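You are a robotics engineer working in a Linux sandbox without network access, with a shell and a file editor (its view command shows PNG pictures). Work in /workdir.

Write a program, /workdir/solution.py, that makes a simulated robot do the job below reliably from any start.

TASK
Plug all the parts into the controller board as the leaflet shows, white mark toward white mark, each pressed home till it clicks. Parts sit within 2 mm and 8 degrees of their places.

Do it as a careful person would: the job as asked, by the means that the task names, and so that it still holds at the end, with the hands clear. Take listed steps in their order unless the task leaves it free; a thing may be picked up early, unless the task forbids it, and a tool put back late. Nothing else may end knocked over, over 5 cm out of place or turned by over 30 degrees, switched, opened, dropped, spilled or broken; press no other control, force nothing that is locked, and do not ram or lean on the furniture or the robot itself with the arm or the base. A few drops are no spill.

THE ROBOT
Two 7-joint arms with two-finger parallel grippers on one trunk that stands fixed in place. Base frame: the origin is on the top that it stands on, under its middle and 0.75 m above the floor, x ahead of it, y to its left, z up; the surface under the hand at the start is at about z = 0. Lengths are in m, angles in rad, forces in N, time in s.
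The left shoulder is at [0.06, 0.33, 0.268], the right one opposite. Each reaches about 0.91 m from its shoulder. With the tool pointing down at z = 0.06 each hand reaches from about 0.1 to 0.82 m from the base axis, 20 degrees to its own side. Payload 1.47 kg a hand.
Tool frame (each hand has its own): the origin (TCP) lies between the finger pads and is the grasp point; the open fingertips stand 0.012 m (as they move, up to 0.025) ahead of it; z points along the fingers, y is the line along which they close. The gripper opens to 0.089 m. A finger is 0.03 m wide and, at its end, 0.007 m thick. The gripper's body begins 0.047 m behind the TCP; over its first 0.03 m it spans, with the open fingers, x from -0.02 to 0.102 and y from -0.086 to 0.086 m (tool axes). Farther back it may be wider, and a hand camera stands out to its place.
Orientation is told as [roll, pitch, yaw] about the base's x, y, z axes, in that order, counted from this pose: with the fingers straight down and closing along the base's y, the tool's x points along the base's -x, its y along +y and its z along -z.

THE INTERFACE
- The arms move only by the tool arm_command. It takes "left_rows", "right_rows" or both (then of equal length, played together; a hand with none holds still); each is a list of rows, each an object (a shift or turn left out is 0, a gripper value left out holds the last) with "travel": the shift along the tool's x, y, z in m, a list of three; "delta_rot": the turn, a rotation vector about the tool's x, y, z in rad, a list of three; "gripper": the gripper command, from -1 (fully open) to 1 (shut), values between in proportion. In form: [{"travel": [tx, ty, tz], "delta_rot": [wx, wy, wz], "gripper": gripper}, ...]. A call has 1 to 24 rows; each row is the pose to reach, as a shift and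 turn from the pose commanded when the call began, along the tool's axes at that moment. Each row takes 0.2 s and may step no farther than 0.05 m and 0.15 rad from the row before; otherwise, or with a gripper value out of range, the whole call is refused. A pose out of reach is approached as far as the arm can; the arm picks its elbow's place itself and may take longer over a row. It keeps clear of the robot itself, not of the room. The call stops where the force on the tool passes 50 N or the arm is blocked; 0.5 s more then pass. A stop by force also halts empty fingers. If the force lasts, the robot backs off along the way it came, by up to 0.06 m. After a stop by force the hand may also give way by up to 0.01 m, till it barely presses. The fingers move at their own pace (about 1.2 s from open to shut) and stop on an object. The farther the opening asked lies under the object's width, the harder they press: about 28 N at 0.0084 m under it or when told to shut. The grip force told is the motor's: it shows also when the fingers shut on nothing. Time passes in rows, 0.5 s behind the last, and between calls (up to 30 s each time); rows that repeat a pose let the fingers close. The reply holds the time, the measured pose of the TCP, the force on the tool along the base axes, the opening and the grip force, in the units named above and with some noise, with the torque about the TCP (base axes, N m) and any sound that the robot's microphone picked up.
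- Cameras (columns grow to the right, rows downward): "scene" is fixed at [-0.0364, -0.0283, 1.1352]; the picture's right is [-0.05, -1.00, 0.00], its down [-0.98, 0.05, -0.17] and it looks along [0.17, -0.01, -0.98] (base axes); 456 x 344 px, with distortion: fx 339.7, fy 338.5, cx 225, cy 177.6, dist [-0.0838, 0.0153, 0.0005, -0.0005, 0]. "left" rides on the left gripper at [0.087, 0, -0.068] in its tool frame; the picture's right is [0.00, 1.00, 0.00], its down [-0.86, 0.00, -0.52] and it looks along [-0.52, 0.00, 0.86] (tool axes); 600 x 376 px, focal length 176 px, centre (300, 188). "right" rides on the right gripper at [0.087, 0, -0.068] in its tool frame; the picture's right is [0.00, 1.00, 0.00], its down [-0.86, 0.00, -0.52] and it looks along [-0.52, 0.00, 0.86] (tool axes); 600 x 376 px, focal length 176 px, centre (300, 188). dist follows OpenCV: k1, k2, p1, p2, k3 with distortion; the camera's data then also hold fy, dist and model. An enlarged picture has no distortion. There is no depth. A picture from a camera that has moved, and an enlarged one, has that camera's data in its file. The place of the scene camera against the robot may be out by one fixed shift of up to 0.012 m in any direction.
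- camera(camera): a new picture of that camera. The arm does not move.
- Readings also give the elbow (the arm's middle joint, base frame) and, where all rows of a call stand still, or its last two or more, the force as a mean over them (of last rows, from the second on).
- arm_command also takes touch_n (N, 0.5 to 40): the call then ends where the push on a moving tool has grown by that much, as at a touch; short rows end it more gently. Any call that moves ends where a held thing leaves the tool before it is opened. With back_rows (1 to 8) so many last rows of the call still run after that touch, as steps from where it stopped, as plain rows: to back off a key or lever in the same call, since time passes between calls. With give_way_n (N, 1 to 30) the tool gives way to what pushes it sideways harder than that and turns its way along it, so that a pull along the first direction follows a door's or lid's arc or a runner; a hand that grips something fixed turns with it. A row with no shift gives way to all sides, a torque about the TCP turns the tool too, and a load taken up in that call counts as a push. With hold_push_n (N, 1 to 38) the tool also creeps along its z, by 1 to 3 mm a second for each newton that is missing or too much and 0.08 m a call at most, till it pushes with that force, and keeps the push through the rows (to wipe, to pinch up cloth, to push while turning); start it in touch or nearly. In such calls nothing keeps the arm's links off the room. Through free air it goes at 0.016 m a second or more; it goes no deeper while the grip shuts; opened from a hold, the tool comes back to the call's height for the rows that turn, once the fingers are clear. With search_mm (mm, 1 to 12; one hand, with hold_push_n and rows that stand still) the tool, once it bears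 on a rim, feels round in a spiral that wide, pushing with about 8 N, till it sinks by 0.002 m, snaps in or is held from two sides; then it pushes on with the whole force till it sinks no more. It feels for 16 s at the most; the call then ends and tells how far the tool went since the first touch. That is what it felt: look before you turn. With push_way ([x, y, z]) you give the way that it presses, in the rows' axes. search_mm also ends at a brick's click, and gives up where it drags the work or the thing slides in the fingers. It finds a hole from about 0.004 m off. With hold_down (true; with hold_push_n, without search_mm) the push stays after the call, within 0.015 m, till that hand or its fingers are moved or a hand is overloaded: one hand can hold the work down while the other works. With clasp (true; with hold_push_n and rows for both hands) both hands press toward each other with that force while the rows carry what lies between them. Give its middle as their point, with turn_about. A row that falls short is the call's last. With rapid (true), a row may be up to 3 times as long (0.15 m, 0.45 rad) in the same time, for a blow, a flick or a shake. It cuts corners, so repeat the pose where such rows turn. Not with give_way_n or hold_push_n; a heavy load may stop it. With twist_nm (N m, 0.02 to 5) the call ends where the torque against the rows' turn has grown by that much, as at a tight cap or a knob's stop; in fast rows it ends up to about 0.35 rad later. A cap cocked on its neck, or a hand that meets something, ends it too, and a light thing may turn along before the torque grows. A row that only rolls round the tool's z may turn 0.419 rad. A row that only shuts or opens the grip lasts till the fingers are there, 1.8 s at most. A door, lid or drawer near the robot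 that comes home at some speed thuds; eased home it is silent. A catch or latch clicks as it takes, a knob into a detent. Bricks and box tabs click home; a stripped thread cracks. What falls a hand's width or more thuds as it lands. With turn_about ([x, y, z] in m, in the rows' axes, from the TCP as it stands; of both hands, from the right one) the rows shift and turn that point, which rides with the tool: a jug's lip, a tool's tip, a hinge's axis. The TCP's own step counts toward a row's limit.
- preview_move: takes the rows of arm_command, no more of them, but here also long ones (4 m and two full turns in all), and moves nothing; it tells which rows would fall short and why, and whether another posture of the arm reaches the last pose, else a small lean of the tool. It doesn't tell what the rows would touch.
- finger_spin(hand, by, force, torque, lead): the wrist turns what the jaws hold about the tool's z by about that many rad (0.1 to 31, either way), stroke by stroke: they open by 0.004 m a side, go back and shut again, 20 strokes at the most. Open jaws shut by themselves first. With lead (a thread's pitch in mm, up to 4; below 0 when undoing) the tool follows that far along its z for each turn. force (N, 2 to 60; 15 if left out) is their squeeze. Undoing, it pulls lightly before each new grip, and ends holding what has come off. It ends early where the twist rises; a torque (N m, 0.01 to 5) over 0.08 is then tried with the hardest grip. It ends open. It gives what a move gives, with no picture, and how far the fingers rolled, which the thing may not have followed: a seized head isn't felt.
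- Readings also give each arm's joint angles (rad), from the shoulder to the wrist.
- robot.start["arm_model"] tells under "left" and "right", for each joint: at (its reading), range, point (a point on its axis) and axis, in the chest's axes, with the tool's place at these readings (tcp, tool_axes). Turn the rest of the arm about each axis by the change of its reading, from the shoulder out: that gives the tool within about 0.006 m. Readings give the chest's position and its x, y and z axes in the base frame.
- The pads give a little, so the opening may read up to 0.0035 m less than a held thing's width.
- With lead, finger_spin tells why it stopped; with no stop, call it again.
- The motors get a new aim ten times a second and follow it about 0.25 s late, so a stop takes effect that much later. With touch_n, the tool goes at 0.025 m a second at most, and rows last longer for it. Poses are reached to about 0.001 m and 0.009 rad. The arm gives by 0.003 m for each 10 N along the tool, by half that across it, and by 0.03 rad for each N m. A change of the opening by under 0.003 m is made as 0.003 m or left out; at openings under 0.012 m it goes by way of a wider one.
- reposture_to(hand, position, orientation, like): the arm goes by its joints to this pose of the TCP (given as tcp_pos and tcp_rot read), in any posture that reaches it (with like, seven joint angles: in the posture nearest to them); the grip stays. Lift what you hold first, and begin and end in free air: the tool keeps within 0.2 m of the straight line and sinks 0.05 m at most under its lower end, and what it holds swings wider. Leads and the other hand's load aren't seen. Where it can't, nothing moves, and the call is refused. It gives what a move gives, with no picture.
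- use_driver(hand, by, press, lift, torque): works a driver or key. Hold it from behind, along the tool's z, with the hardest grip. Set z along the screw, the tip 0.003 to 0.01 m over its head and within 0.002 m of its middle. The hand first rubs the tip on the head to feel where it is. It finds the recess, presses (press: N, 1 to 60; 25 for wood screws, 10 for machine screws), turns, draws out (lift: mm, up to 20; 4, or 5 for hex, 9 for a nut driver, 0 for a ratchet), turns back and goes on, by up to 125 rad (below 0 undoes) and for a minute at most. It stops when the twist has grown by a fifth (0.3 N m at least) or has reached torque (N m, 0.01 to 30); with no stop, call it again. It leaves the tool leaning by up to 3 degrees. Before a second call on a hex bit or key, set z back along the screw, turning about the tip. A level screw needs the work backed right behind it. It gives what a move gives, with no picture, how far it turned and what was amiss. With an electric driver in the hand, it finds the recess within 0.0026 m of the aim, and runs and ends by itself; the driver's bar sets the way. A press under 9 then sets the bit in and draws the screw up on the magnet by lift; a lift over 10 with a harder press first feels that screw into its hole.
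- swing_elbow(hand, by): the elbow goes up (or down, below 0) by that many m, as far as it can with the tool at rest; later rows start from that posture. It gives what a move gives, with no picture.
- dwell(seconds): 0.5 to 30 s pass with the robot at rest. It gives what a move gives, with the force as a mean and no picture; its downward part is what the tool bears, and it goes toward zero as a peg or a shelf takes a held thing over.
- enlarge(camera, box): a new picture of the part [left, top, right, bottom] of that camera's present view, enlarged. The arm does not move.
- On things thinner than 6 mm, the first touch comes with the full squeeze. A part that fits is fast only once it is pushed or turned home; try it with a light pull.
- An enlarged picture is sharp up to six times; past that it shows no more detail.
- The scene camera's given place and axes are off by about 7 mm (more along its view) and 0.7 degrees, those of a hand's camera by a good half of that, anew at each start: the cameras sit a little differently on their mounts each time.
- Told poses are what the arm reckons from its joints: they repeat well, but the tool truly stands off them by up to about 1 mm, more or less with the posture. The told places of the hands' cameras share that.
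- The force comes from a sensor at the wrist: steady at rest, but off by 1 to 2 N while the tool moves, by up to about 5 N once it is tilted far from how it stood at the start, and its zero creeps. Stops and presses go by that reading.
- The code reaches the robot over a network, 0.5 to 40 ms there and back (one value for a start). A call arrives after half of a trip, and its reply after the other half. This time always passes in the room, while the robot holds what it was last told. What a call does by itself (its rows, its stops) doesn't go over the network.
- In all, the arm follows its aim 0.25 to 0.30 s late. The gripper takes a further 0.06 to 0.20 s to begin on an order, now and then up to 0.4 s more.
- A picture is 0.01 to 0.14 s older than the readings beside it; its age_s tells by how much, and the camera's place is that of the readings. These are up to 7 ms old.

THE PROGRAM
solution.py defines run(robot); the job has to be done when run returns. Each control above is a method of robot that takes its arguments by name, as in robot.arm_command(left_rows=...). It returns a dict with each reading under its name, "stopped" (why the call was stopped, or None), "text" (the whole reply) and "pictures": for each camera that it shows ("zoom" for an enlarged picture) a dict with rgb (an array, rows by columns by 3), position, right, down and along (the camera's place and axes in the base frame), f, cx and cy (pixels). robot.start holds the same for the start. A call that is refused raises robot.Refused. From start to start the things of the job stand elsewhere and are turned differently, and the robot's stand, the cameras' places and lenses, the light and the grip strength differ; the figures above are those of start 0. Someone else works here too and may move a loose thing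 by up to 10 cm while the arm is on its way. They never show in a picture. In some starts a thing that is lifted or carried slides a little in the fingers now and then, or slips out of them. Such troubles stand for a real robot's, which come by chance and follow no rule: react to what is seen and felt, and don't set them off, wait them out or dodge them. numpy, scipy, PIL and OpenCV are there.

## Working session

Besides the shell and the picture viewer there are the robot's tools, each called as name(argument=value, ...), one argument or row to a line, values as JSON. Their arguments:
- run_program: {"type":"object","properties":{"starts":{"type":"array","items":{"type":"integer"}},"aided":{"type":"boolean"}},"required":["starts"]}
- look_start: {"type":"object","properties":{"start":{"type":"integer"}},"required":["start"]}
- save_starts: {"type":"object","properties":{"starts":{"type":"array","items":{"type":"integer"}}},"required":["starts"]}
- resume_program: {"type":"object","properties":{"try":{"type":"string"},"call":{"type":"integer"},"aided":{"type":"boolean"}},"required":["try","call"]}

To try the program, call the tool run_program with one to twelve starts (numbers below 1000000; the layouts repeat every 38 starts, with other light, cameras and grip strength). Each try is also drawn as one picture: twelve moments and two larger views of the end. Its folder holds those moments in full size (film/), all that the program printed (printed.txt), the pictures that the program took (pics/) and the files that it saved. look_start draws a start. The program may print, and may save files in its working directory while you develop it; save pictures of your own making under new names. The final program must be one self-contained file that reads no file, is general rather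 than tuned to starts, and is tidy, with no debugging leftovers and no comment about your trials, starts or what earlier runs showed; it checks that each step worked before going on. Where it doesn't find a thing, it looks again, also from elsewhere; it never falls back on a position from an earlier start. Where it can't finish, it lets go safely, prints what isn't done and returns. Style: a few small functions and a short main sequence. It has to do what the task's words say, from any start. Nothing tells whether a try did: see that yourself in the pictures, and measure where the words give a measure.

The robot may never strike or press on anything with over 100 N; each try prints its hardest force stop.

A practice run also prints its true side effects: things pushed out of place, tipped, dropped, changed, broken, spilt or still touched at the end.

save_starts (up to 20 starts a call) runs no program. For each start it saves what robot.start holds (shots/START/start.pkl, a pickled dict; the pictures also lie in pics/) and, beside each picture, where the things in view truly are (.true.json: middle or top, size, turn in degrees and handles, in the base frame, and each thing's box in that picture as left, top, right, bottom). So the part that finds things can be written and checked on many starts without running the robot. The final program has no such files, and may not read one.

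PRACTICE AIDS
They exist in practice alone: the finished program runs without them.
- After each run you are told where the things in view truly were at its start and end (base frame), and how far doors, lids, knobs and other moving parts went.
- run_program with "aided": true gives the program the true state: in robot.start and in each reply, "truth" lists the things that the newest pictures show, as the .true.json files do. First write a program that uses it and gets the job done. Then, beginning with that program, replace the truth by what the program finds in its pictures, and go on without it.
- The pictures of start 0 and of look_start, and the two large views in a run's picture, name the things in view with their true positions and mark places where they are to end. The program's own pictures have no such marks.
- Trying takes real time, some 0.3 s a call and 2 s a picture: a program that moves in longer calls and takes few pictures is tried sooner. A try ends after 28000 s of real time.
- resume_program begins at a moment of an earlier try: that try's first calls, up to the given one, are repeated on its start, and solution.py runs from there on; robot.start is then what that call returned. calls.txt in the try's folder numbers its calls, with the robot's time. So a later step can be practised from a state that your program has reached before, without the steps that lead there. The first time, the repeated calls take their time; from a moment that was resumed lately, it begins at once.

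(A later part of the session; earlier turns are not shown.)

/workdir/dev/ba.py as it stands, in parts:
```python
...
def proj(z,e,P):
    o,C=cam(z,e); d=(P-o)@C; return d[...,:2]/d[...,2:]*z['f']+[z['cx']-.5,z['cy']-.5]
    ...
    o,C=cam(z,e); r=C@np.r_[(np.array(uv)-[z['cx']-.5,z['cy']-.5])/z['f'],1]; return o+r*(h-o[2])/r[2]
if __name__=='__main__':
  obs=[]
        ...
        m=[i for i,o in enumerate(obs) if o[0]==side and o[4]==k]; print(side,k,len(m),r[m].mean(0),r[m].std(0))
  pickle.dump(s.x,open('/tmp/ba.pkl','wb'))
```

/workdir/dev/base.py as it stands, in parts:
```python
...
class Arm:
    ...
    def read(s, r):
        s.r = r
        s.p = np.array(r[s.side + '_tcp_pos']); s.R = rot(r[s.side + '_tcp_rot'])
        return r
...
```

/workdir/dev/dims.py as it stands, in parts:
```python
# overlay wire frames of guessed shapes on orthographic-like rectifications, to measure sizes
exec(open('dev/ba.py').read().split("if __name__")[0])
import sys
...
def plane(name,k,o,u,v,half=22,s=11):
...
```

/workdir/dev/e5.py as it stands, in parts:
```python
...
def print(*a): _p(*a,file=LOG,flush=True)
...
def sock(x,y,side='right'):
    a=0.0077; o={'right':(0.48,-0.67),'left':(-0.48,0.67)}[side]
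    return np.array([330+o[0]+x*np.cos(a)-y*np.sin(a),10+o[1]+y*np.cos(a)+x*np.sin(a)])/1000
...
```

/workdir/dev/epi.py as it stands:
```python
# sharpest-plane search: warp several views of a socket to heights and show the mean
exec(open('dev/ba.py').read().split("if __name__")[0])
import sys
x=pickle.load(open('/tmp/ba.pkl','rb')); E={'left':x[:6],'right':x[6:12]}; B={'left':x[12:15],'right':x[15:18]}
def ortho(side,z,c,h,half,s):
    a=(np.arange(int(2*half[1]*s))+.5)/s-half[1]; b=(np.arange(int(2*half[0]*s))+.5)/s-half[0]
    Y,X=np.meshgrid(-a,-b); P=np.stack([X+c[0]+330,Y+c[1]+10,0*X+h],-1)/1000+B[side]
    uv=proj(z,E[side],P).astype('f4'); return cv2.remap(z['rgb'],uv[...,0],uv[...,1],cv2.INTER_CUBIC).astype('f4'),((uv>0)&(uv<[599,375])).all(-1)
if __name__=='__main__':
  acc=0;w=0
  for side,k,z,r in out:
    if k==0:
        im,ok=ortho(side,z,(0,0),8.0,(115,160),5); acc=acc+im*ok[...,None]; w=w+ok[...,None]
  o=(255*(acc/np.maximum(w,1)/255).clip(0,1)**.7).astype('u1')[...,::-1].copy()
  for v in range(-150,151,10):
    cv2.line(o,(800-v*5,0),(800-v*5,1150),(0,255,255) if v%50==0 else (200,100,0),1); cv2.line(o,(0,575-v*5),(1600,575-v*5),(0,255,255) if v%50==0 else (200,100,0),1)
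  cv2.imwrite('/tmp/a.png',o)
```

View /workdir/start0/pics/000_scene.png

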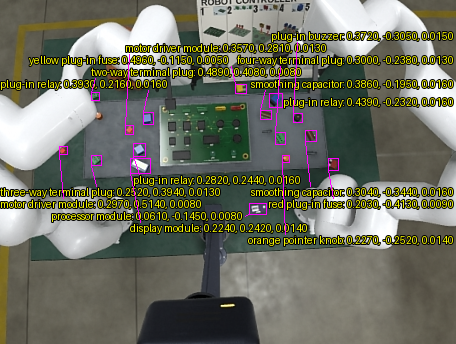

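```bash
cd /workdir && python3 dev/epi.py && ls shots/0 shots/0/pics && cat shots/0/pics/000_left.json && python3 -c "
import pickle;d=pickle.load(open('shots/0/start.pkl','rb'));print(d.keys());print(d['text'][:3000])"
```

```text
shots/0:
pics
start.pkl

shots/0/pics:
000_left.json
000_left.png
000_left.true.json
000_right.json
000_right.png
000_right.true.json
000_scene.json
000_scene.png
000_scene.true.json
{"position": [0.2948, 0.0855, 0.3545], "right": [-0.0009, 1.0, 0.0019], "down": [0.857, -0.0002, 0.5154], "along": [0.5154, 0.002, -0.857], "f": 175.7, "cx": 300.0, "cy": 188.0, "age_s": 0.029}dict_keys(['stopped', 'text', 'time_s', 'left_tcp_pos', 'left_tcp_rot', 'left_force', 'left_ft_torque', 'left_grip_width', 'left_grip_force', 'left_joint angles', 'left_elbow', 'right_tcp_pos', 'right_tcp_rot', 'right_force', 'right_ft_torque', 'right_grip_width', 'right_grip_force', 'right_joint angles', 'right_elbow', 'chest position', 'chest axes', 'pictures', 'arm_model'])
time_s: 0.0
left_tcp_pos: [0.3822, 0.0854, 0.2868]
left_tcp_rot: [0.002, 0.002, -0.001]
left_force: [0.0, 0.0, 0.1]
left_ft_torque: [0.01, 0.0, 0.0]
left_grip_width: 0.0887
left_grip_force: 0.1
left_joint angles: [0.834, -0.251, -0.166, 2.129, -0.044, 1.262, -2.456]
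left_elbow: [0.051, 0.3531, 0.565]
right_tcp_pos: [0.3897, -0.2496, 0.3327]
right_tcp_rot: [0.0, 0.0, -0.001]
right_force: [0.0, 0.0, -0.1]
right_ft_torque: [0.0, 0.0, 0.0]
right_grip_width: 0.0887
right_grip_force: 0.0
right_joint angles: [1.293, -0.717, -0.73, 2.162, -0.454, 1.557, -2.433]
right_elbow: [0.0492, -0.4959, 0.5149]
chest position: [-0.0, -0.0001, 0.268]
chest axes: [[1.0, -0.0004, 0.0], [0.0004, 1.0, 0.0], [0.0, 0.0, 1.0]]
```

View /tmp/a.png

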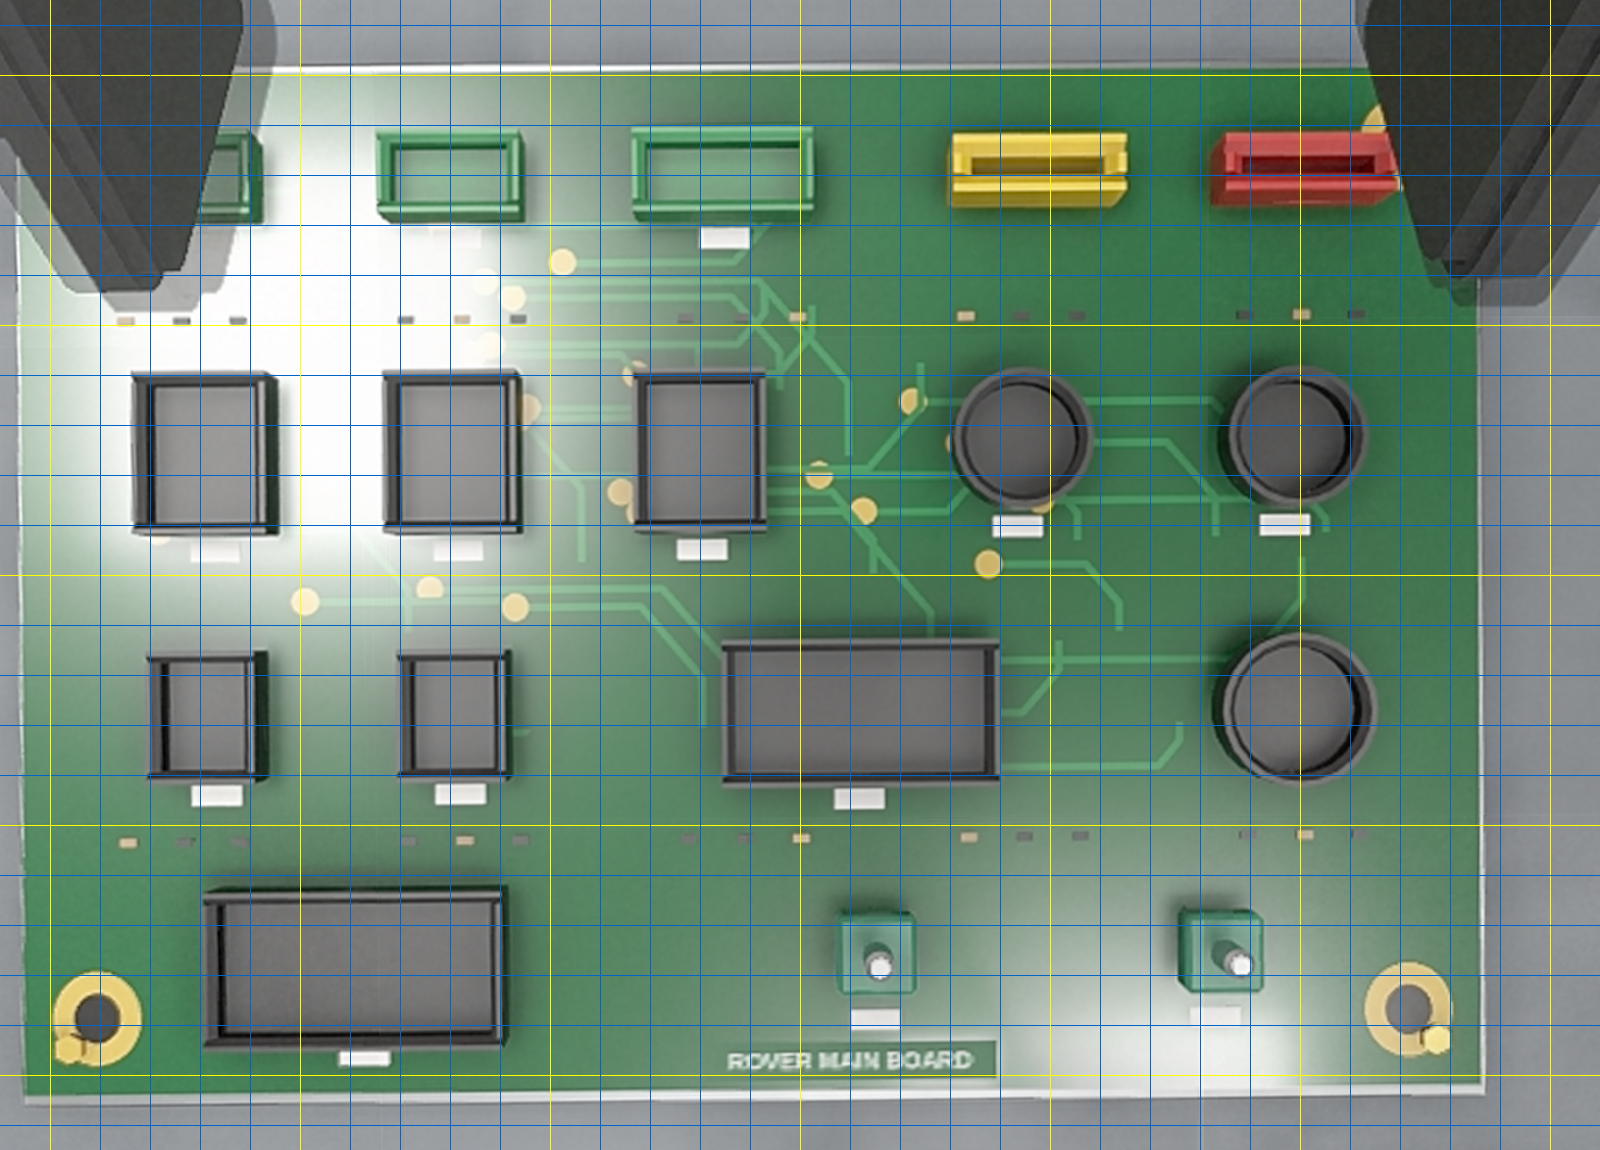

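```bash
cd /workdir && cat > dev/sock.py <<'E'
exec(open('dev/ba.py').read().split("if __name__")[0])
x=pickle.load(open('/tmp/ba.pkl','rb')); E={'left':x[:6],'right':x[6:12]}; B={'left':x[12:15],'right':x[15:18]}
M=x[18:].reshape(-1,2)*1000-[330,10]
a=0.0077; Rb=np.array([[np.cos(a),-np.sin(a)],[np.sin(a),np.cos(a)]])
print((M@Rb).round(2).tolist())
def ortho(side,z,c,h,half,s):
    u=(np.arange(int(2*half[1]*s))+.5)/s-half[1]; b=(np.arange(int(2*half[0]*s))+.5)/s-half[0]
    Y,X=np.meshgrid(-u,-b); XY=np.stack([X+c[0],Y+c[1]],-1)@Rb.T+[330,10]; P=np.dstack([XY,0*X+h])/1000+B[side]
    uv=proj(z,E[side],P).astype('f4'); return cv2.remap(z['rgb'],uv[...,0],uv[...,1],cv2.INTER_CUBIC).astype('f4'),((uv>0)&(uv<[599,375])).all(-1)
S=[(81,120),(81,70),(81,15),(81,-48),(81,-100),(25,120),(25,70),(25,20),(26,-45),(26,-100),(-28,120),(-28,70),(-28,-12),(-28,-100),(-78,90),(-75,-15),(-75,-85)]
T=[]
for c in S:
    ims=[]
    for side,k,z,r in out:
        im,ok=ortho(side,z,c,8.0 if c[0]!=-75 else 19,(20,32),6)
        if ok.all(): ims.append(im)
    o=(255*(np.median(ims,0)/255).clip(0,1)**.6).astype('u1')[...,::-1].copy()
    cv2.line(o,(192,0),(192,240),(0,0,255),1);cv2.line(o,(0,120),(384,120),(0,0,255),1)
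    cv2.putText(o,f'{c} {len(ims)}',(2,14),0,.5,(255,0,0),1); T.append(o)
T+= [0*T[0]]*3
cv2.imwrite('/tmp/a.png',np.vstack([np.hstack(T[i:i+4]) for i in range(0,20,4)]))
E
python3 dev/sock.py
```

```text
[[69.6, 120.01], [69.58, 70.04], [69.6, 15.04], [5.71, 120.01], [5.64, 70.1], [5.67, 20.08], [9.92, -44.83], [9.88, -99.83], [-36.55, -84.51], [-44.17, 120.08], [-44.21, 70.07], [-45.78, -11.88], [-97.94, 90.06], [-91.28, -14.83], [-91.29, -84.78]]
```

View /tmp/a.png

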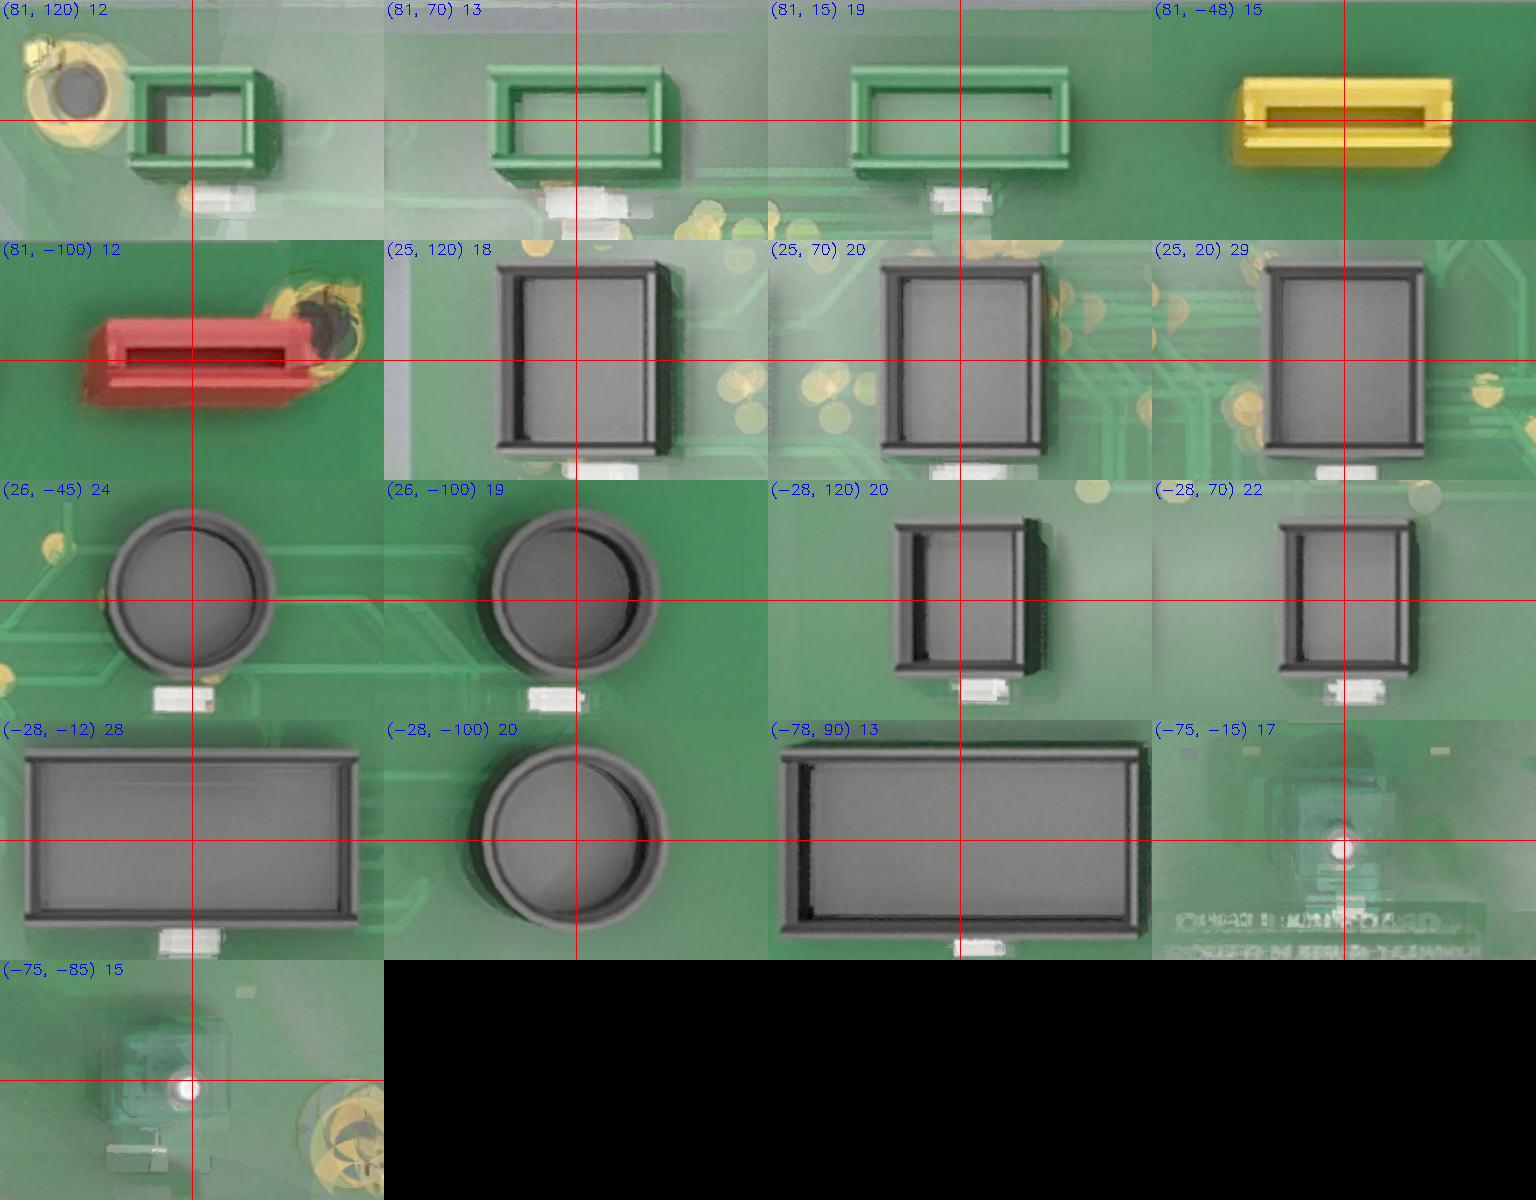

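```bash
cd /workdir && cat > dev/sock2.py <<'E'
exec(open('dev/sock.py').read().split("S=[")[0])
T=[]
for c in [(81.5,-48),(81.5,-100)]:
  for h in (9,10,11,12):
    ims=[]
    for side,k,z,r in out:
        im,ok=ortho(side,z,c,h,(12,24),8)
        if ok.all(): ims.append(im)
    o=(255*(np.mean(ims,0)/255).clip(0,1)**.9).astype('u1')[...,::-1].copy()
    cv2.line(o,(192,0),(192,240),(255,0,255),1);cv2.line(o,(0,96),(384,96),(255,0,255),1)
    cv2.putText(o,f'{c} {h}',(2,14),0,.5,(255,0,0),1); T.append(o)
cv2.imwrite('/tmp/a.png',np.vstack([np.hstack(T[i:i+4]) for i in range(0,8,4)]))
E
python3 dev/sock2.py
```

```text
[[69.6, 120.01], [69.58, 70.04], [69.6, 15.04], [5.71, 120.01], [5.64, 70.1], [5.67, 20.08], [9.92, -44.83], [9.88, -99.83], [-36.55, -84.51], [-44.17, 120.08], [-44.21, 70.07], [-45.78, -11.88], [-97.94, 90.06], [-91.28, -14.83], [-91.29, -84.78]]
```

View /tmp/a.png

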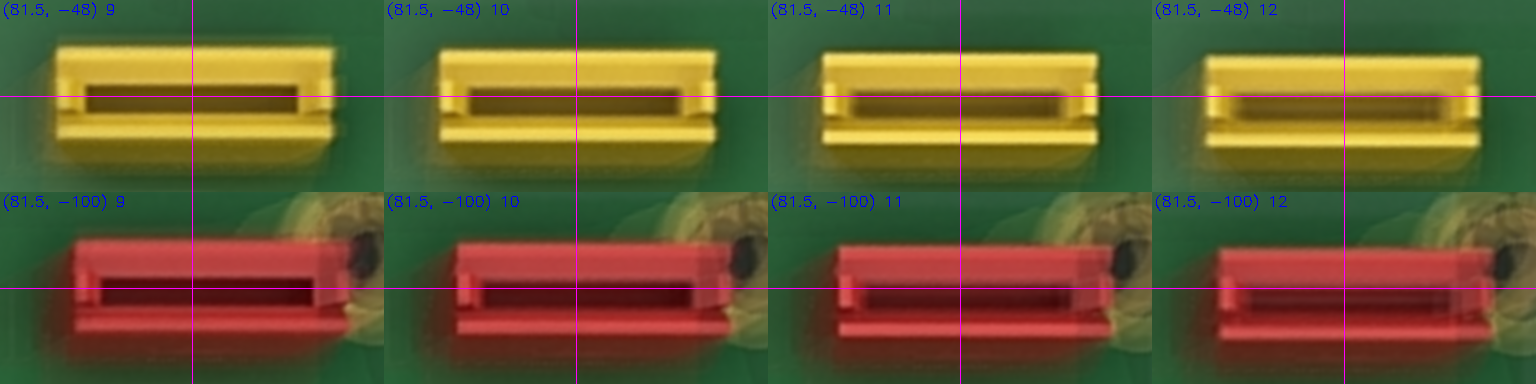

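View /workdir/shots/7/pics/000_left.png

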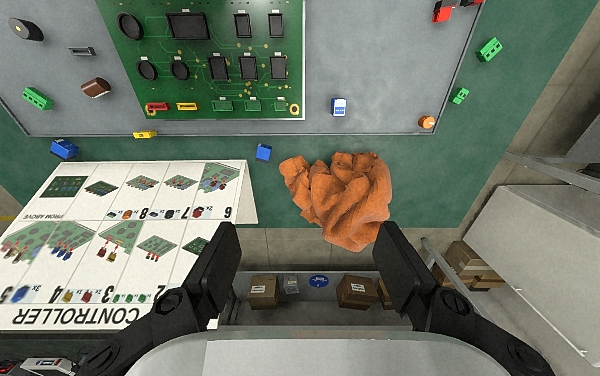

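```bash
mkdir -p /workdir/src && cd /workdir && cat > src/a_head.py <<'E'
"""Plug the loose parts into the controller board, in the leaflet's order, mark toward mark.

The hand cameras are calibrated on the board's white marks and map the table. Each part is found by
matching its shape to the pictures, stood up if it lies, and pressed into its socket till it clicks.
Poses are 4 x 4 matrices in the base frame; lengths are in metres unless a table says mm.
"""
from collections import namedtuple
from itertools import product

import cv2
import numpy as np
from scipy.optimize import least_squares, minimize
from scipy.spatial.transform import Rotation

MM = 0.001


# ---------------------------------------------------------------- geometry

def turn(axis, angle):
    """Rotation matrices about one coordinate axis."""
    angle = np.asarray(angle, float)
    matrix = np.zeros(angle.shape + (3, 3))
    i, j = (axis + 1) % 3, (axis + 2) % 3
    matrix[..., axis, axis] = 1
    matrix[..., i, i] = matrix[..., j, j] = np.cos(angle)
    matrix[..., j, i] = np.sin(angle)
    matrix[..., i, j] = -np.sin(angle)
    return matrix


def pose(position=(0, 0, 0), rotation=np.eye(3)):
    matrix = np.eye(4)
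    matrix[:3, :3], matrix[:3, 3] = rotation, position
    return matrix


def apply(frame, points):
    return np.asarray(points) @ frame[:3, :3].T + frame[:3, 3]


def raised(frame, height):
    return pose((0, 0, height)) @ frame


def rotvec(rotation):
    return Rotation.from_matrix(rotation).as_rotvec()


def wrap(angle):
    return (angle + np.pi) % (2 * np.pi) - np.pi


def grid(*axes):
    return np.stack(np.meshgrid(*axes, indexing='ij'), -1)


E
cat > src/b_kin.py <<'E'
# ---------------------------------------------------------------- the arms' build

SIDES = {'left': 1, 'right': -1}
SHOULDER = {side: np.array([0.06, 0.33 * sign, 0.268]) for side, sign in SIDES.items()}
JOINT_SIGN = {'left': np.array([-1, 1, -1, 1, -1, 1, -1]), 'right': np.ones(7)}
UPPER_ARM, FOREARM, HAND = np.array([[0.0525, 0, 0.293], [-0.0775, 0, 0.3425], [-0.076, 0, 0.2468]])
JOINT_LOW = np.array([-3.054, -2.024, -3.054, -0.05, -3.054, -1.658, -3.054])
JOINT_HIGH = np.array([3.054, 2.059, 3.054, 3.159, 3.054, 3.106, 3.054])
DOWN = np.diag([-1.0, 1.0, -1.0])
CAMERA = np.array([0.087, 0, -0.068])


def forward(side, joints):
    """Elbow, wrist, TCP and tool axes at these joint angles."""
    q = np.moveaxis(joints * JOINT_SIGN[side], -1, 0)
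    upper = turn(2, q[0]) @ turn(1, q[1]) @ turn(2, q[2])
    fore = upper @ turn(1, q[3])
    hand = fore @ turn(2, q[4]) @ turn(1, q[5])
    elbow = SHOULDER[side] + upper @ UPPER_ARM
    wrist = elbow + fore @ FOREARM
    return elbow, wrist, wrist + hand @ HAND, hand @ turn(2, q[6] + np.pi)


def inverse(side, tool):
    """The postures that reach a tool pose, sampled over the last joint."""
    q7, branch = grid(np.linspace(-3, 3, 121), [1, -1]).reshape(-1, 2).T
    hand = tool[:3, :3] @ turn(2, np.pi - q7)
    reach = tool[:3, 3] - hand @ HAND - SHOULDER[side]
    a, b = np.linalg.norm(UPPER_ARM), np.linalg.norm(FOREARM)
    with np.errstate(invalid='ignore'):
        q4 = np.arccos(UPPER_ARM @ FOREARM / a / b) + np.arccos(((reach ** 2).sum(1) - a * a - b * b) / (2 * a * b))
        x, y, z = np.einsum('nji,nj->in', hand, reach)
        q6 = branch * np.arccos((turn(1, -q4) @ UPPER_ARM + FOREARM)[:, 2] / np.hypot(x, z)) - np.arctan2(x, z)
        q5 = np.pi - np.arctan2(y, x * np.cos(q6) + z * np.sin(q6))
        upper = hand @ turn(1, -q6) @ turn(2, -q5) @ turn(1, -q4)
        q = np.stack([np.arctan2(upper[:, 1, 2], upper[:, 0, 2]), np.arccos(upper[:, 2, 2]),
                      np.arctan2(upper[:, 2, 1], -upper[:, 2, 0]), q4, q5, q6, q7], 1)
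        q = wrap(np.vstack([q, q * [1, -1, 1, 1, 1, 1, 1] + [np.pi, 0, np.pi, 0, 0, 0, 0]])) * JOINT_SIGN[side]
        return q[((q > JOINT_LOW + 0.06) & (q < JOINT_HIGH - 0.06)).all(1)]


def viewpoint(camera, yaw, pitch):
    """The tool pose that puts the hand's camera at a point."""
    rotation = turn(2, yaw) @ turn(1, pitch) @ DOWN
    return pose(camera - rotation @ CAMERA, rotation)


E
cat > src/d_view.py <<'E'
# ---------------------------------------------------------------- pictures and the board

class View:
    """A hand camera's picture; the camera's told place is corrected by the arm's calibration."""

    def __init__(self, arm, picture, rgb):
        self.arm, self.rgb, self.focal = arm, rgb, picture['f']
        self.centre = np.array([picture['cx'], picture['cy']]) - 0.5
        axes = Rotation.from_matrix(np.array([picture[name] for name in ('right', 'down', 'along')]).T)
        self.told = pose(picture['position'], axes.as_matrix())

    def camera(self):
        return self.told @ self.arm.mount

    def project(self, points):
        seen = apply(np.linalg.inv(self.camera()), points)
        return seen[..., :2] / np.maximum(seen[..., 2:], 0.01) * self.focal + self.centre

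    def hit(self, pixels, height):
        """Where the rays of these pixels meet a level plane."""
        camera = self.camera()
        rays = (pixels - self.centre) / self.focal @ camera[:3, :2].T + camera[:3, 2]
        return camera[:3, 3] + rays * (height - camera[2, 3]) / np.minimum(rays[..., 2:], -0.01)


MARKS = MM * np.array([(x, y, 0) for x, row in (
    (69.6, (120, 70, 15)), (5.7, (120, 70, 20)), (9.9, (-45, -100)), (-44.2, (120, 70)), (-45.8, (-12,)),
    (-97.9, (90,)), (-91.3, (-15, -85))) for y in row])
BOARD_SIZE, BOARD_TOP = np.array([0.22, 0.31]), 0.017


def find_marks(view):
    """The pixels at the middles of white 10 x 4 mm patches that lie at the board's height."""
    scale = view.focal / (view.camera()[2, 3] - BOARD_TOP)
    kernel = np.ones((int(0.006 * scale) * 2 + 1,) * 2, np.uint8)
    bright = cv2.morphologyEx(cv2.GaussianBlur(view.rgb, (0, 0), 0.7).min(2), cv2.MORPH_TOPHAT, kernel)
    peak = cv2.dilate(bright, np.ones((int(0.0012 * scale) * 2 + 3,) * 2, np.uint8))
    _, labels, stats, _ = cv2.connectedComponentsWithStats(((bright > peak // 2) & (peak > 45)).astype(np.uint8))
    found = []
    for label, (left, top, width, height, area) in enumerate(stats):
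        if area > 16 and max(width, height) < 0.025 * scale:
            pixels = np.argwhere(labels[top:top + height, left:left + width] == label)[:, ::-1] + (left, top)
            points = view.hit(pixels, BOARD_TOP)
            short, long = np.sqrt(12 * np.abs(np.linalg.eigvalsh(np.cov(points[:, :2].T))))
            if 0.0034 < short < 0.0053 and 0.0092 < long < 0.0113:
                found.append(view.project(points.mean(0)))
    return np.array(found).reshape(-1, 2)


def match_marks(view, pixels, board, tolerance):
    """Pair the found pixels with the board's marks that their sockets don't hide."""
    gaps = np.linalg.norm(view.hit(pixels, board[2, 3])[:, None] - apply(board, MARKS), axis=2)
    camera = apply(np.linalg.inv(board), view.camera()[:3, 3])
    found, marks = np.nonzero((gaps < tolerance) & (camera[0] < MARKS[:, 0] + 0.15 * camera[2]))
    return view, pixels[found], MARKS[marks]


def find_board(view, pixels):
    """The board's pose that puts the most of its marks on found ones, or None."""
    seen = view.hit(pixels, BOARD_TOP)[:, :2] @ [1, 1j]
    marks = MARKS[:, :2] @ [1, 1j]
    spans, mark_spans = seen[:, None] - seen, marks[:, None] - marks
    alike = np.abs(np.abs(spans)[..., None, None] - np.abs(mark_spans)) < 0.003
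    best, most = None, 5
    for a, b, c, d in np.argwhere(alike & np.triu(np.abs(mark_spans) > 0.08)):
        spin = spans[a, b] / mark_spans[c, d]
        middle = seen[a] - spin * marks[c]
        count = (1 - np.minimum(np.abs(seen[:, None] - middle - spin * marks).min(0) / 0.004, 1) ** 2).sum()
        if count > most:
            best, most = pose((middle.real, middle.imag, BOARD_TOP), turn(2, np.angle(spin))), count
    return best


def nudged(frame, change):
    """A pose shifted by three values and turned about the vertical by a fourth."""
    return pose(frame[:3, 3] + change[:3], turn(2, change[3]) @ frame[:3, :3])


def mark_errors(matches, board):
    return np.concatenate([(view.hit(pixels, board[2, 3]) - apply(board, marks))[:, :2].ravel()
                           for view, pixels, marks in matches]) / (0.2 * MM)


def calibrate(arm, sightings):
    """Fit the camera's mount and the board's pose to the marks that several views show."""
    def errors(values):
        arm.mount = pose(values[:3], Rotation.from_rotvec(values[3:6]).as_matrix())
        return np.r_[mark_errors(matches, nudged(board, values[6:])), values[:3] / 0.008, values[3:6] / 0.015]

    board, values = arm.board, np.zeros(10)
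    matches = [match_marks(view, pixels, seen, 0.004) for view, pixels, seen in sightings]
    values = least_squares(errors, values, loss='soft_l1', x_scale=0.001).x
    spread = np.median(np.abs(errors(values)))
    arm.board = nudged(board, values[6:])
    return spread


E
cat > dev/s1.py <<'E'
import pickle
LOG=open('log.txt','w')
def log(*a): print(*a,file=LOG,flush=True)
class Arm:
    def __init__(s,robot,side): s.robot,s.side,s.mount=robot,side,np.eye(4)
    def go(s,T):
        q=inverse(s.side,T); m=np.minimum(q-JOINT_LOW,JOINT_HIGH-q)
        q=q[(q[:,2]**2+q[:,4]**2+0.2*q[:,0]**2+4*(np.maximum(0.6-m,0)**2).sum(1)).argmin()]
        r=s.robot.reposture_to(hand=s.side,position=T[:3,3].tolist(),orientation=Rotation.from_matrix(T[:3,:3]@DOWN).as_euler('xyz').tolist(),like=q.tolist())
        log(s.side,r['time_s'],q.round(2),r['stopped']); s.robot.dwell(seconds=0.7)
    def look(s,zoom,rows):
        w,h=600//zoom,376//zoom
        tiles=[[s.robot.enlarge(camera=s.side,box=[c*w,r*h,c*w+w,r*h+h])['pictures']['zoom'] for c in range(zoom)] for r in range(rows)]
        log([(t['f'],t['cx'],t['cy']) for t in (tiles[0][0],tiles[-1][-1])])
        rgb=np.vstack([np.hstack([t['rgb'] for t in row]) for row in tiles])
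        OUT.append((s.side,{k:v for k,v in tiles[0][0].items() if k!='rgb'},cv2.imencode('.png',rgb)[1]))
        return View(s,tiles[0][0],rgb)
OUT=[]
def run(robot):
    A=[Arm(robot,s) for s in SIDES]; board=None
    try:
      for a in A: a.go(viewpoint((0.33,0.55*SIDES[a.side],0.45),0,0.33))
      for a in A:
        a.look(4,3)
        a.go(viewpoint((0.33,0.12*SIDES[a.side],0.45),0,0.33)); v=a.look(4,3); m=find_marks(v); b=find_board(v,m); log(len(m),b)
        board=b if b is not None else board
        for c,yaw,pitch in (((-0.12,0,0.19),0,0),((-0.08,0.06,0.21),-1.57,0.2),((-0.08,-0.06,0.21),1.57,0.2)):
            try: a.go(viewpoint(apply(board,c),yaw,pitch)); a.look(2,2)
            except Exception as e: log('fail',e)
        a.go(viewpoint((0.33,0.55*SIDES[a.side],0.45),0,0.33))
    finally: pickle.dump(OUT,open('out.pkl','wb'))
E
cat src/a_head.py src/b_kin.py src/d_view.py dev/s1.py > solution.py; python3 -c "
import os;os.chdir('/tmp');exec(open('/workdir/solution.py').read())
for s in SIDES:
  T=viewpoint((0.33,0.55*SIDES[s],0.45),0,0.33);q=inverse(s,T);print(len(q),abs(forward(s,q)[2]-T[:3,3]).max())"
```

```text
96 9.992007221626409e-16
96 3.164135620181696e-15
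```

run_program(
  starts=[7,19],
)

```text
start 7: the program ran to its end; ended at 68 s after 96 calls; force stops 0; side effects: none; picture: runs/010_start7/film.png
truly, at the start (base frame, m): plug-in relay middle [0.415, 0.035, 0.022], turned -90.0 degrees; plug-in relay middle [0.508, -0.114, 0.011], turned -18.0 degrees; plug-in relay middle [0.497, -0.54, 0.011], turned -45.0 degrees; smoothing capacitor middle [0.382, -0.396, 0.016], turned 18.0 degrees; smoothing capacitor middle [0.19, -0.653, 0.011], turned -22.0 degrees; two-way terminal plug middle [0.4, 0.258, 0.008], turned -111.0 degrees; three-way terminal plug middle [0.333, 0.276, 0.008], turned 143.0 degrees; four-way terminal plug middle [0.4, -0.518, 0.013], turned 42.0 degrees; yellow plug-in fuse middle [0.461, -0.338, 0.021], turned 91.0 degrees; red plug-in fuse middle [0.166, -0.484, 0.005], turned 56.0 degrees; motor driver module middle [0.286, 0.18, 0.013], turned 7.0 degrees; motor driver module middle [0.269, 0.217, 0.013], turned 91.0 degrees; processor module middle [0.156, -0.206, 0.008], turned 142.0 degrees; plug-in buzzer middle [0.304, -0.459, 0.015], turned 46.0 degrees; display module middle [0.159, -0.112, 0.01], turned 39.0 degrees; orange pointer knob middle [0.077, -0.544, 0.009], turned 71.0 degrees
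truly, at the end (base frame, m): plug-in relay middle [0.415, 0.035, 0.022], turned -90.0 degrees; plug-in relay middle [0.508, -0.114, 0.011], turned -18.0 degrees; plug-in relay middle [0.497, -0.54, 0.011], turned -45.0 degrees; smoothing capacitor middle [0.382, -0.396, 0.016], turned 18.0 degrees; smoothing capacitor middle [0.19, -0.653, 0.011], turned -22.0 degrees; two-way terminal plug middle [0.4, 0.258, 0.008], turned -111.0 degrees; three-way terminal plug middle [0.333, 0.276, 0.008], turned 143.0 degrees; four-way terminal plug middle [0.4, -0.518, 0.013], turned 42.0 degrees; yellow plug-in fuse middle [0.461, -0.338, 0.021], turned 91.0 degrees; red plug-in fuse middle [0.166, -0.484, 0.005], turned 56.0 degrees; motor driver module middle [0.286, 0.18, 0.013], turned 7.0 degrees; motor driver module middle [0.269, 0.217, 0.013], turned 91.0 degrees; processor module middle [0.156, -0.206, 0.008], turned 142.0 degrees; plug-in buzzer middle [0.304, -0.459, 0.015], turned 46.0 degrees; display module middle [0.159, -0.112, 0.01], turned 39.0 degrees; orange pointer knob middle [0.077, -0.544, 0.009], turned 71.0 degrees

start 19: the program ran to its end; ended at 65 s after 96 calls; force stops 0; side effects: none; picture: runs/010_start19/film.png
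truly, at the start (base frame, m): plug-in relay middle [0.361, 0.144, 0.016], turned 81.0 degrees; plug-in relay middle [0.44, 0.032, 0.011], turned -5.0 degrees; plug-in relay middle [0.368, -0.328, 0.016], turned -165.0 degrees; smoothing capacitor middle [0.25, -0.28, 0.016], turned -109.0 degrees; smoothing capacitor middle [0.247, -0.465, 0.016], turned -156.0 degrees; two-way terminal plug middle [0.434, 0.163, 0.008], turned 13.0 degrees; three-way terminal plug middle [0.122, 0.225, 0.008], turned 79.0 degrees; four-way terminal plug middle [0.392, -0.395, 0.013], turned -45.0 degrees; yellow plug-in fuse middle [0.437, -0.135, 0.007], turned 95.0 degrees; motor driver module middle [0.19, 0.315, 0.013], turned -155.0 degrees; motor driver module middle [0.17, 0.273, 0.013], turned -66.0 degrees; processor module middle [0.119, -0.11, 0.008], turned 89.0 degrees; plug-in buzzer middle [0.309, -0.464, 0.015], turned -55.0 degrees; display module middle [0.205, 0.118, 0.014], turned -29.0 degrees; orange pointer knob middle [0.361, 0.186, 0.014], turned -53.0 degrees; controller leaflet middle [0.565, -0.26, 0.133], turned -90.0 degrees
truly, at the end (base frame, m): plug-in relay middle [0.361, 0.144, 0.016], turned 81.0 degrees; plug-in relay middle [0.44, 0.032, 0.011], turned -5.0 degrees; plug-in relay middle [0.368, -0.328, 0.016], turned -165.0 degrees; smoothing capacitor middle [0.25, -0.28, 0.016], turned -109.0 degrees; smoothing capacitor middle [0.247, -0.465, 0.016], turned -156.0 degrees; two-way terminal plug middle [0.434, 0.163, 0.008], turned 13.0 degrees; three-way terminal plug middle [0.122, 0.225, 0.008], turned 79.0 degrees; four-way terminal plug middle [0.392, -0.395, 0.013], turned -45.0 degrees; yellow plug-in fuse middle [0.437,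 -0.135, 0.007], turned 95.0 degrees; red plug-in fuse middle [0.165, -0.464, 0.01], turned 85.0 degrees; motor driver module middle [0.19, 0.315, 0.013], turned -155.0 degrees; motor driver module middle [0.17, 0.273, 0.013], turned -66.0 degrees; processor module middle [0.119, -0.11, 0.008], turned 89.0 degrees; plug-in buzzer middle [0.309, -0.464, 0.015], turned -55.0 degrees; display module middle [0.205, 0.118, 0.014], turned -29.0 degrees; orange pointer knob middle [0.188, -0.394, 0.014], turned 122.0 degrees
```

```bash
cd /workdir && head -20 runs/010_start7/log.txt | cut -c1-150; grep -c fail runs/010_start*/log.txt; cat > dev/ld.py <<'E'
import glob,pickle,sys,json,time
for f in sorted(glob.glob('/workdir/src/[a-e]_*.py')): exec(compile(open(f).read(),f,'exec'))
np.set_printoptions(precision=2,suppress=True,linewidth=170)
class FakeArm:
    def __init__(s,side): s.side,s.mount,s.board=side,np.eye(4),None
def load(n):
    A={s:FakeArm(s) for s in SIDES}
    V=[View(A[s],p,cv2.imdecode(im,1)) for s,p,im in pickle.load(open(sorted(glob.glob(f'/workdir/runs/01[01]_start{n}/out.pkl'))[-1],'rb'))]
    return A,V
def truth(n):
    T={}
    for c in ['scene','left','right']:
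        for t in json.load(open(f'/workdir/shots/{n}/pics/000_{c}.true.json'))['things']: T[(t['name'],tuple(t['centre']))]=t
    return list(T.values())
def save(im,n='a'): cv2.imwrite(f'/tmp/{n}.png',np.ascontiguousarray(im[...,::-1]) if im.ndim==3 else im)
E
python3 -c "
exec(open('dev/ld.py').read())
A,V=load(7)
save(np.vstack([np.hstack([cv2.resize(V[i].rgb,None,fx=.35,fy=.35,interpolation=cv2.INTER_AREA) for i in r]) for r in ((0,1),(5,6))]))"
```

```text
left 6.4 [-0.2  -0.03 -0.29  1.67 -0.16  1.78  2.65] None
right 9.8 [-0.2  -0.03 -0.29  1.67 -0.16  1.78  2.65] None
[(702.9, 1200.0, 752.0), (702.9, -600.0, 0.0)]
left 18.2 [ 0.86 -0.04 -0.38  1.69  0.14  1.78 -2.65] None
[(702.9, 1200.0, 752.0), (702.9, -600.0, 0.0)]
20 [[ 0.99998477 -0.0055194   0.          0.33174975]
 [ 0.0055194   0.99998477  0.         -0.18196039]
 [ 0.          0.          1.          0.017     ]
 [ 0.          0.          0.          1.        ]]
left 21.8 [ 0.98  0.41  0.18  1.77 -0.09  0.97 -1.95] None
[(351.4, 600.0, 376.0), (351.4, 0.0, 0.0)]
left 29.3 [ 1.35  0.53 -0.13  1.55  0.    1.26  2.8 ] None
[(351.4, 600.0, 376.0), (351.4, 0.0, 0.0)]
left 35.1 [ 1.06  0.2   0.13  2.11  0.08  0.65 -0.45] None
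[(351.4, 600.0, 376.0), (351.4, 0.0, 0.0)]
left 40.8 [-0.2  -0.03 -0.29  1.67 -0.16  1.78  2.65] None
[(702.9, 1200.0, 752.0), (702.9, -600.0, 0.0)]
right 49.3 [ 0.86 -0.04 -0.38  1.69  0.14  1.78 -2.65] None
[(702.9, 1200.0, 752.0), (702.9, -600.0, 0.0)]
22 [[ 0.99999136  0.00415574  0.          0.33481108]
runs/010_start19/log.txt:0
runs/010_start7/log.txt:0
```

View /tmp/a.png

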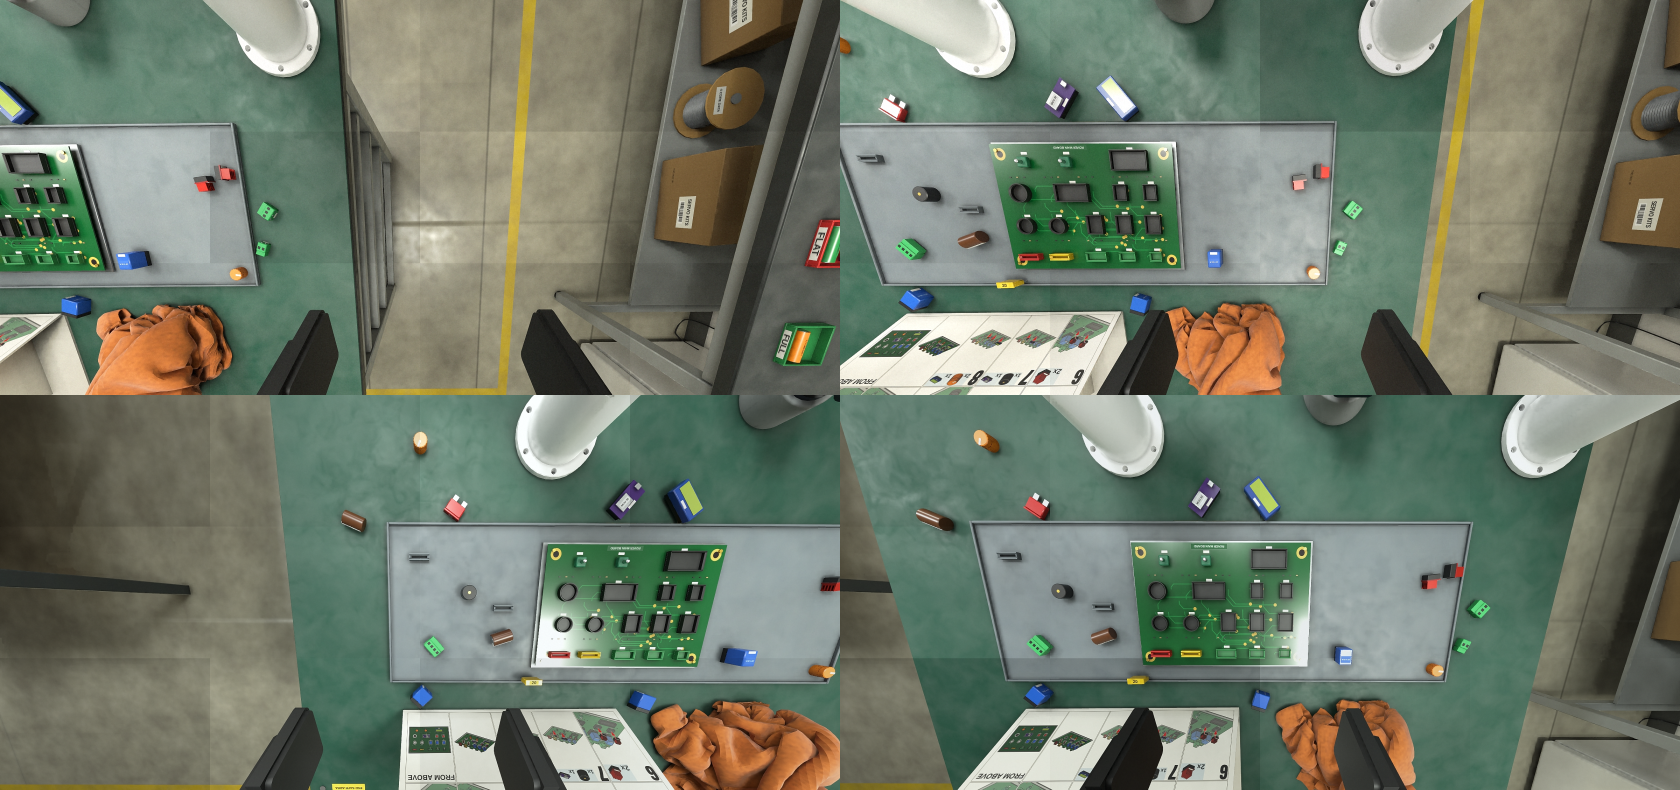

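```bash
cd /workdir && python3 - <<'E'
s=open('dev/s1.py').read()
s=s.replace("""        log([(t['f'],t['cx'],t['cy']) for t in (tiles[0][0],tiles[-1][-1])])
        rgb=np.vstack([np.hstack([t['rgb'] for t in row]) for row in tiles])
""","""        whole=s.robot.camera(camera=s.side)['pictures'][s.side]['rgb']
        def even(t,r,c):
            g=whole[r*h:r*h+h,c*w:c*w+w].mean((0,1))/t.mean((0,1)); log(g.round(2)); return np.clip(t*g,0,255).astype('u1')
        rgb=np.vstack([np.hstack([even(t['rgb'],r,c) for c,t in enumerate(row)]) for r,row in enumerate(tiles)])
""")
s=s[:s.index('def run')]+'''def run(robot):
    A=[Arm(robot,s) for s in SIDES]; board=None
    def park(a): a.go(viewpoint((0.1,0.66*SIDES[a.side],0.42),1.3*SIDES[a.side],0))
    try:
      park(A[1])
      for a in A:
        g=SIDES[a.side]
        a.go(viewpoint((0.33,0.1 if board is None else board[1,3]-0.1,0.45),0,0.33)); v=a.look(4,3); m=find_marks(v); b=find_board(v,m); log(len(m),b)
        board=b if b is not None else board
        for c,yaw,pitch in (((-0.12,0,0.18),0,0),((-0.08,-0.07*g,0.19),1.57*g,0.1),((-0.08,0.07*g,0.19),-1.57*g,0.1)):
            try: a.go(viewpoint(apply(board,c),yaw,pitch)); a.look(2,2)
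            except Exception as e: log('fail',e)
        a.go(viewpoint((0.33,board[1,3]+0.4*g,0.45),0,0.33)); a.look(4,3)
        if g>0: park(a)
    finally: pickle.dump(OUT,open('out.pkl','wb'))
'''
open('dev/s1.py','w').write(s)
E
cat src/a_head.py src/b_kin.py src/d_view.py dev/s1.py > solution.py
```

```text
(no output)
```

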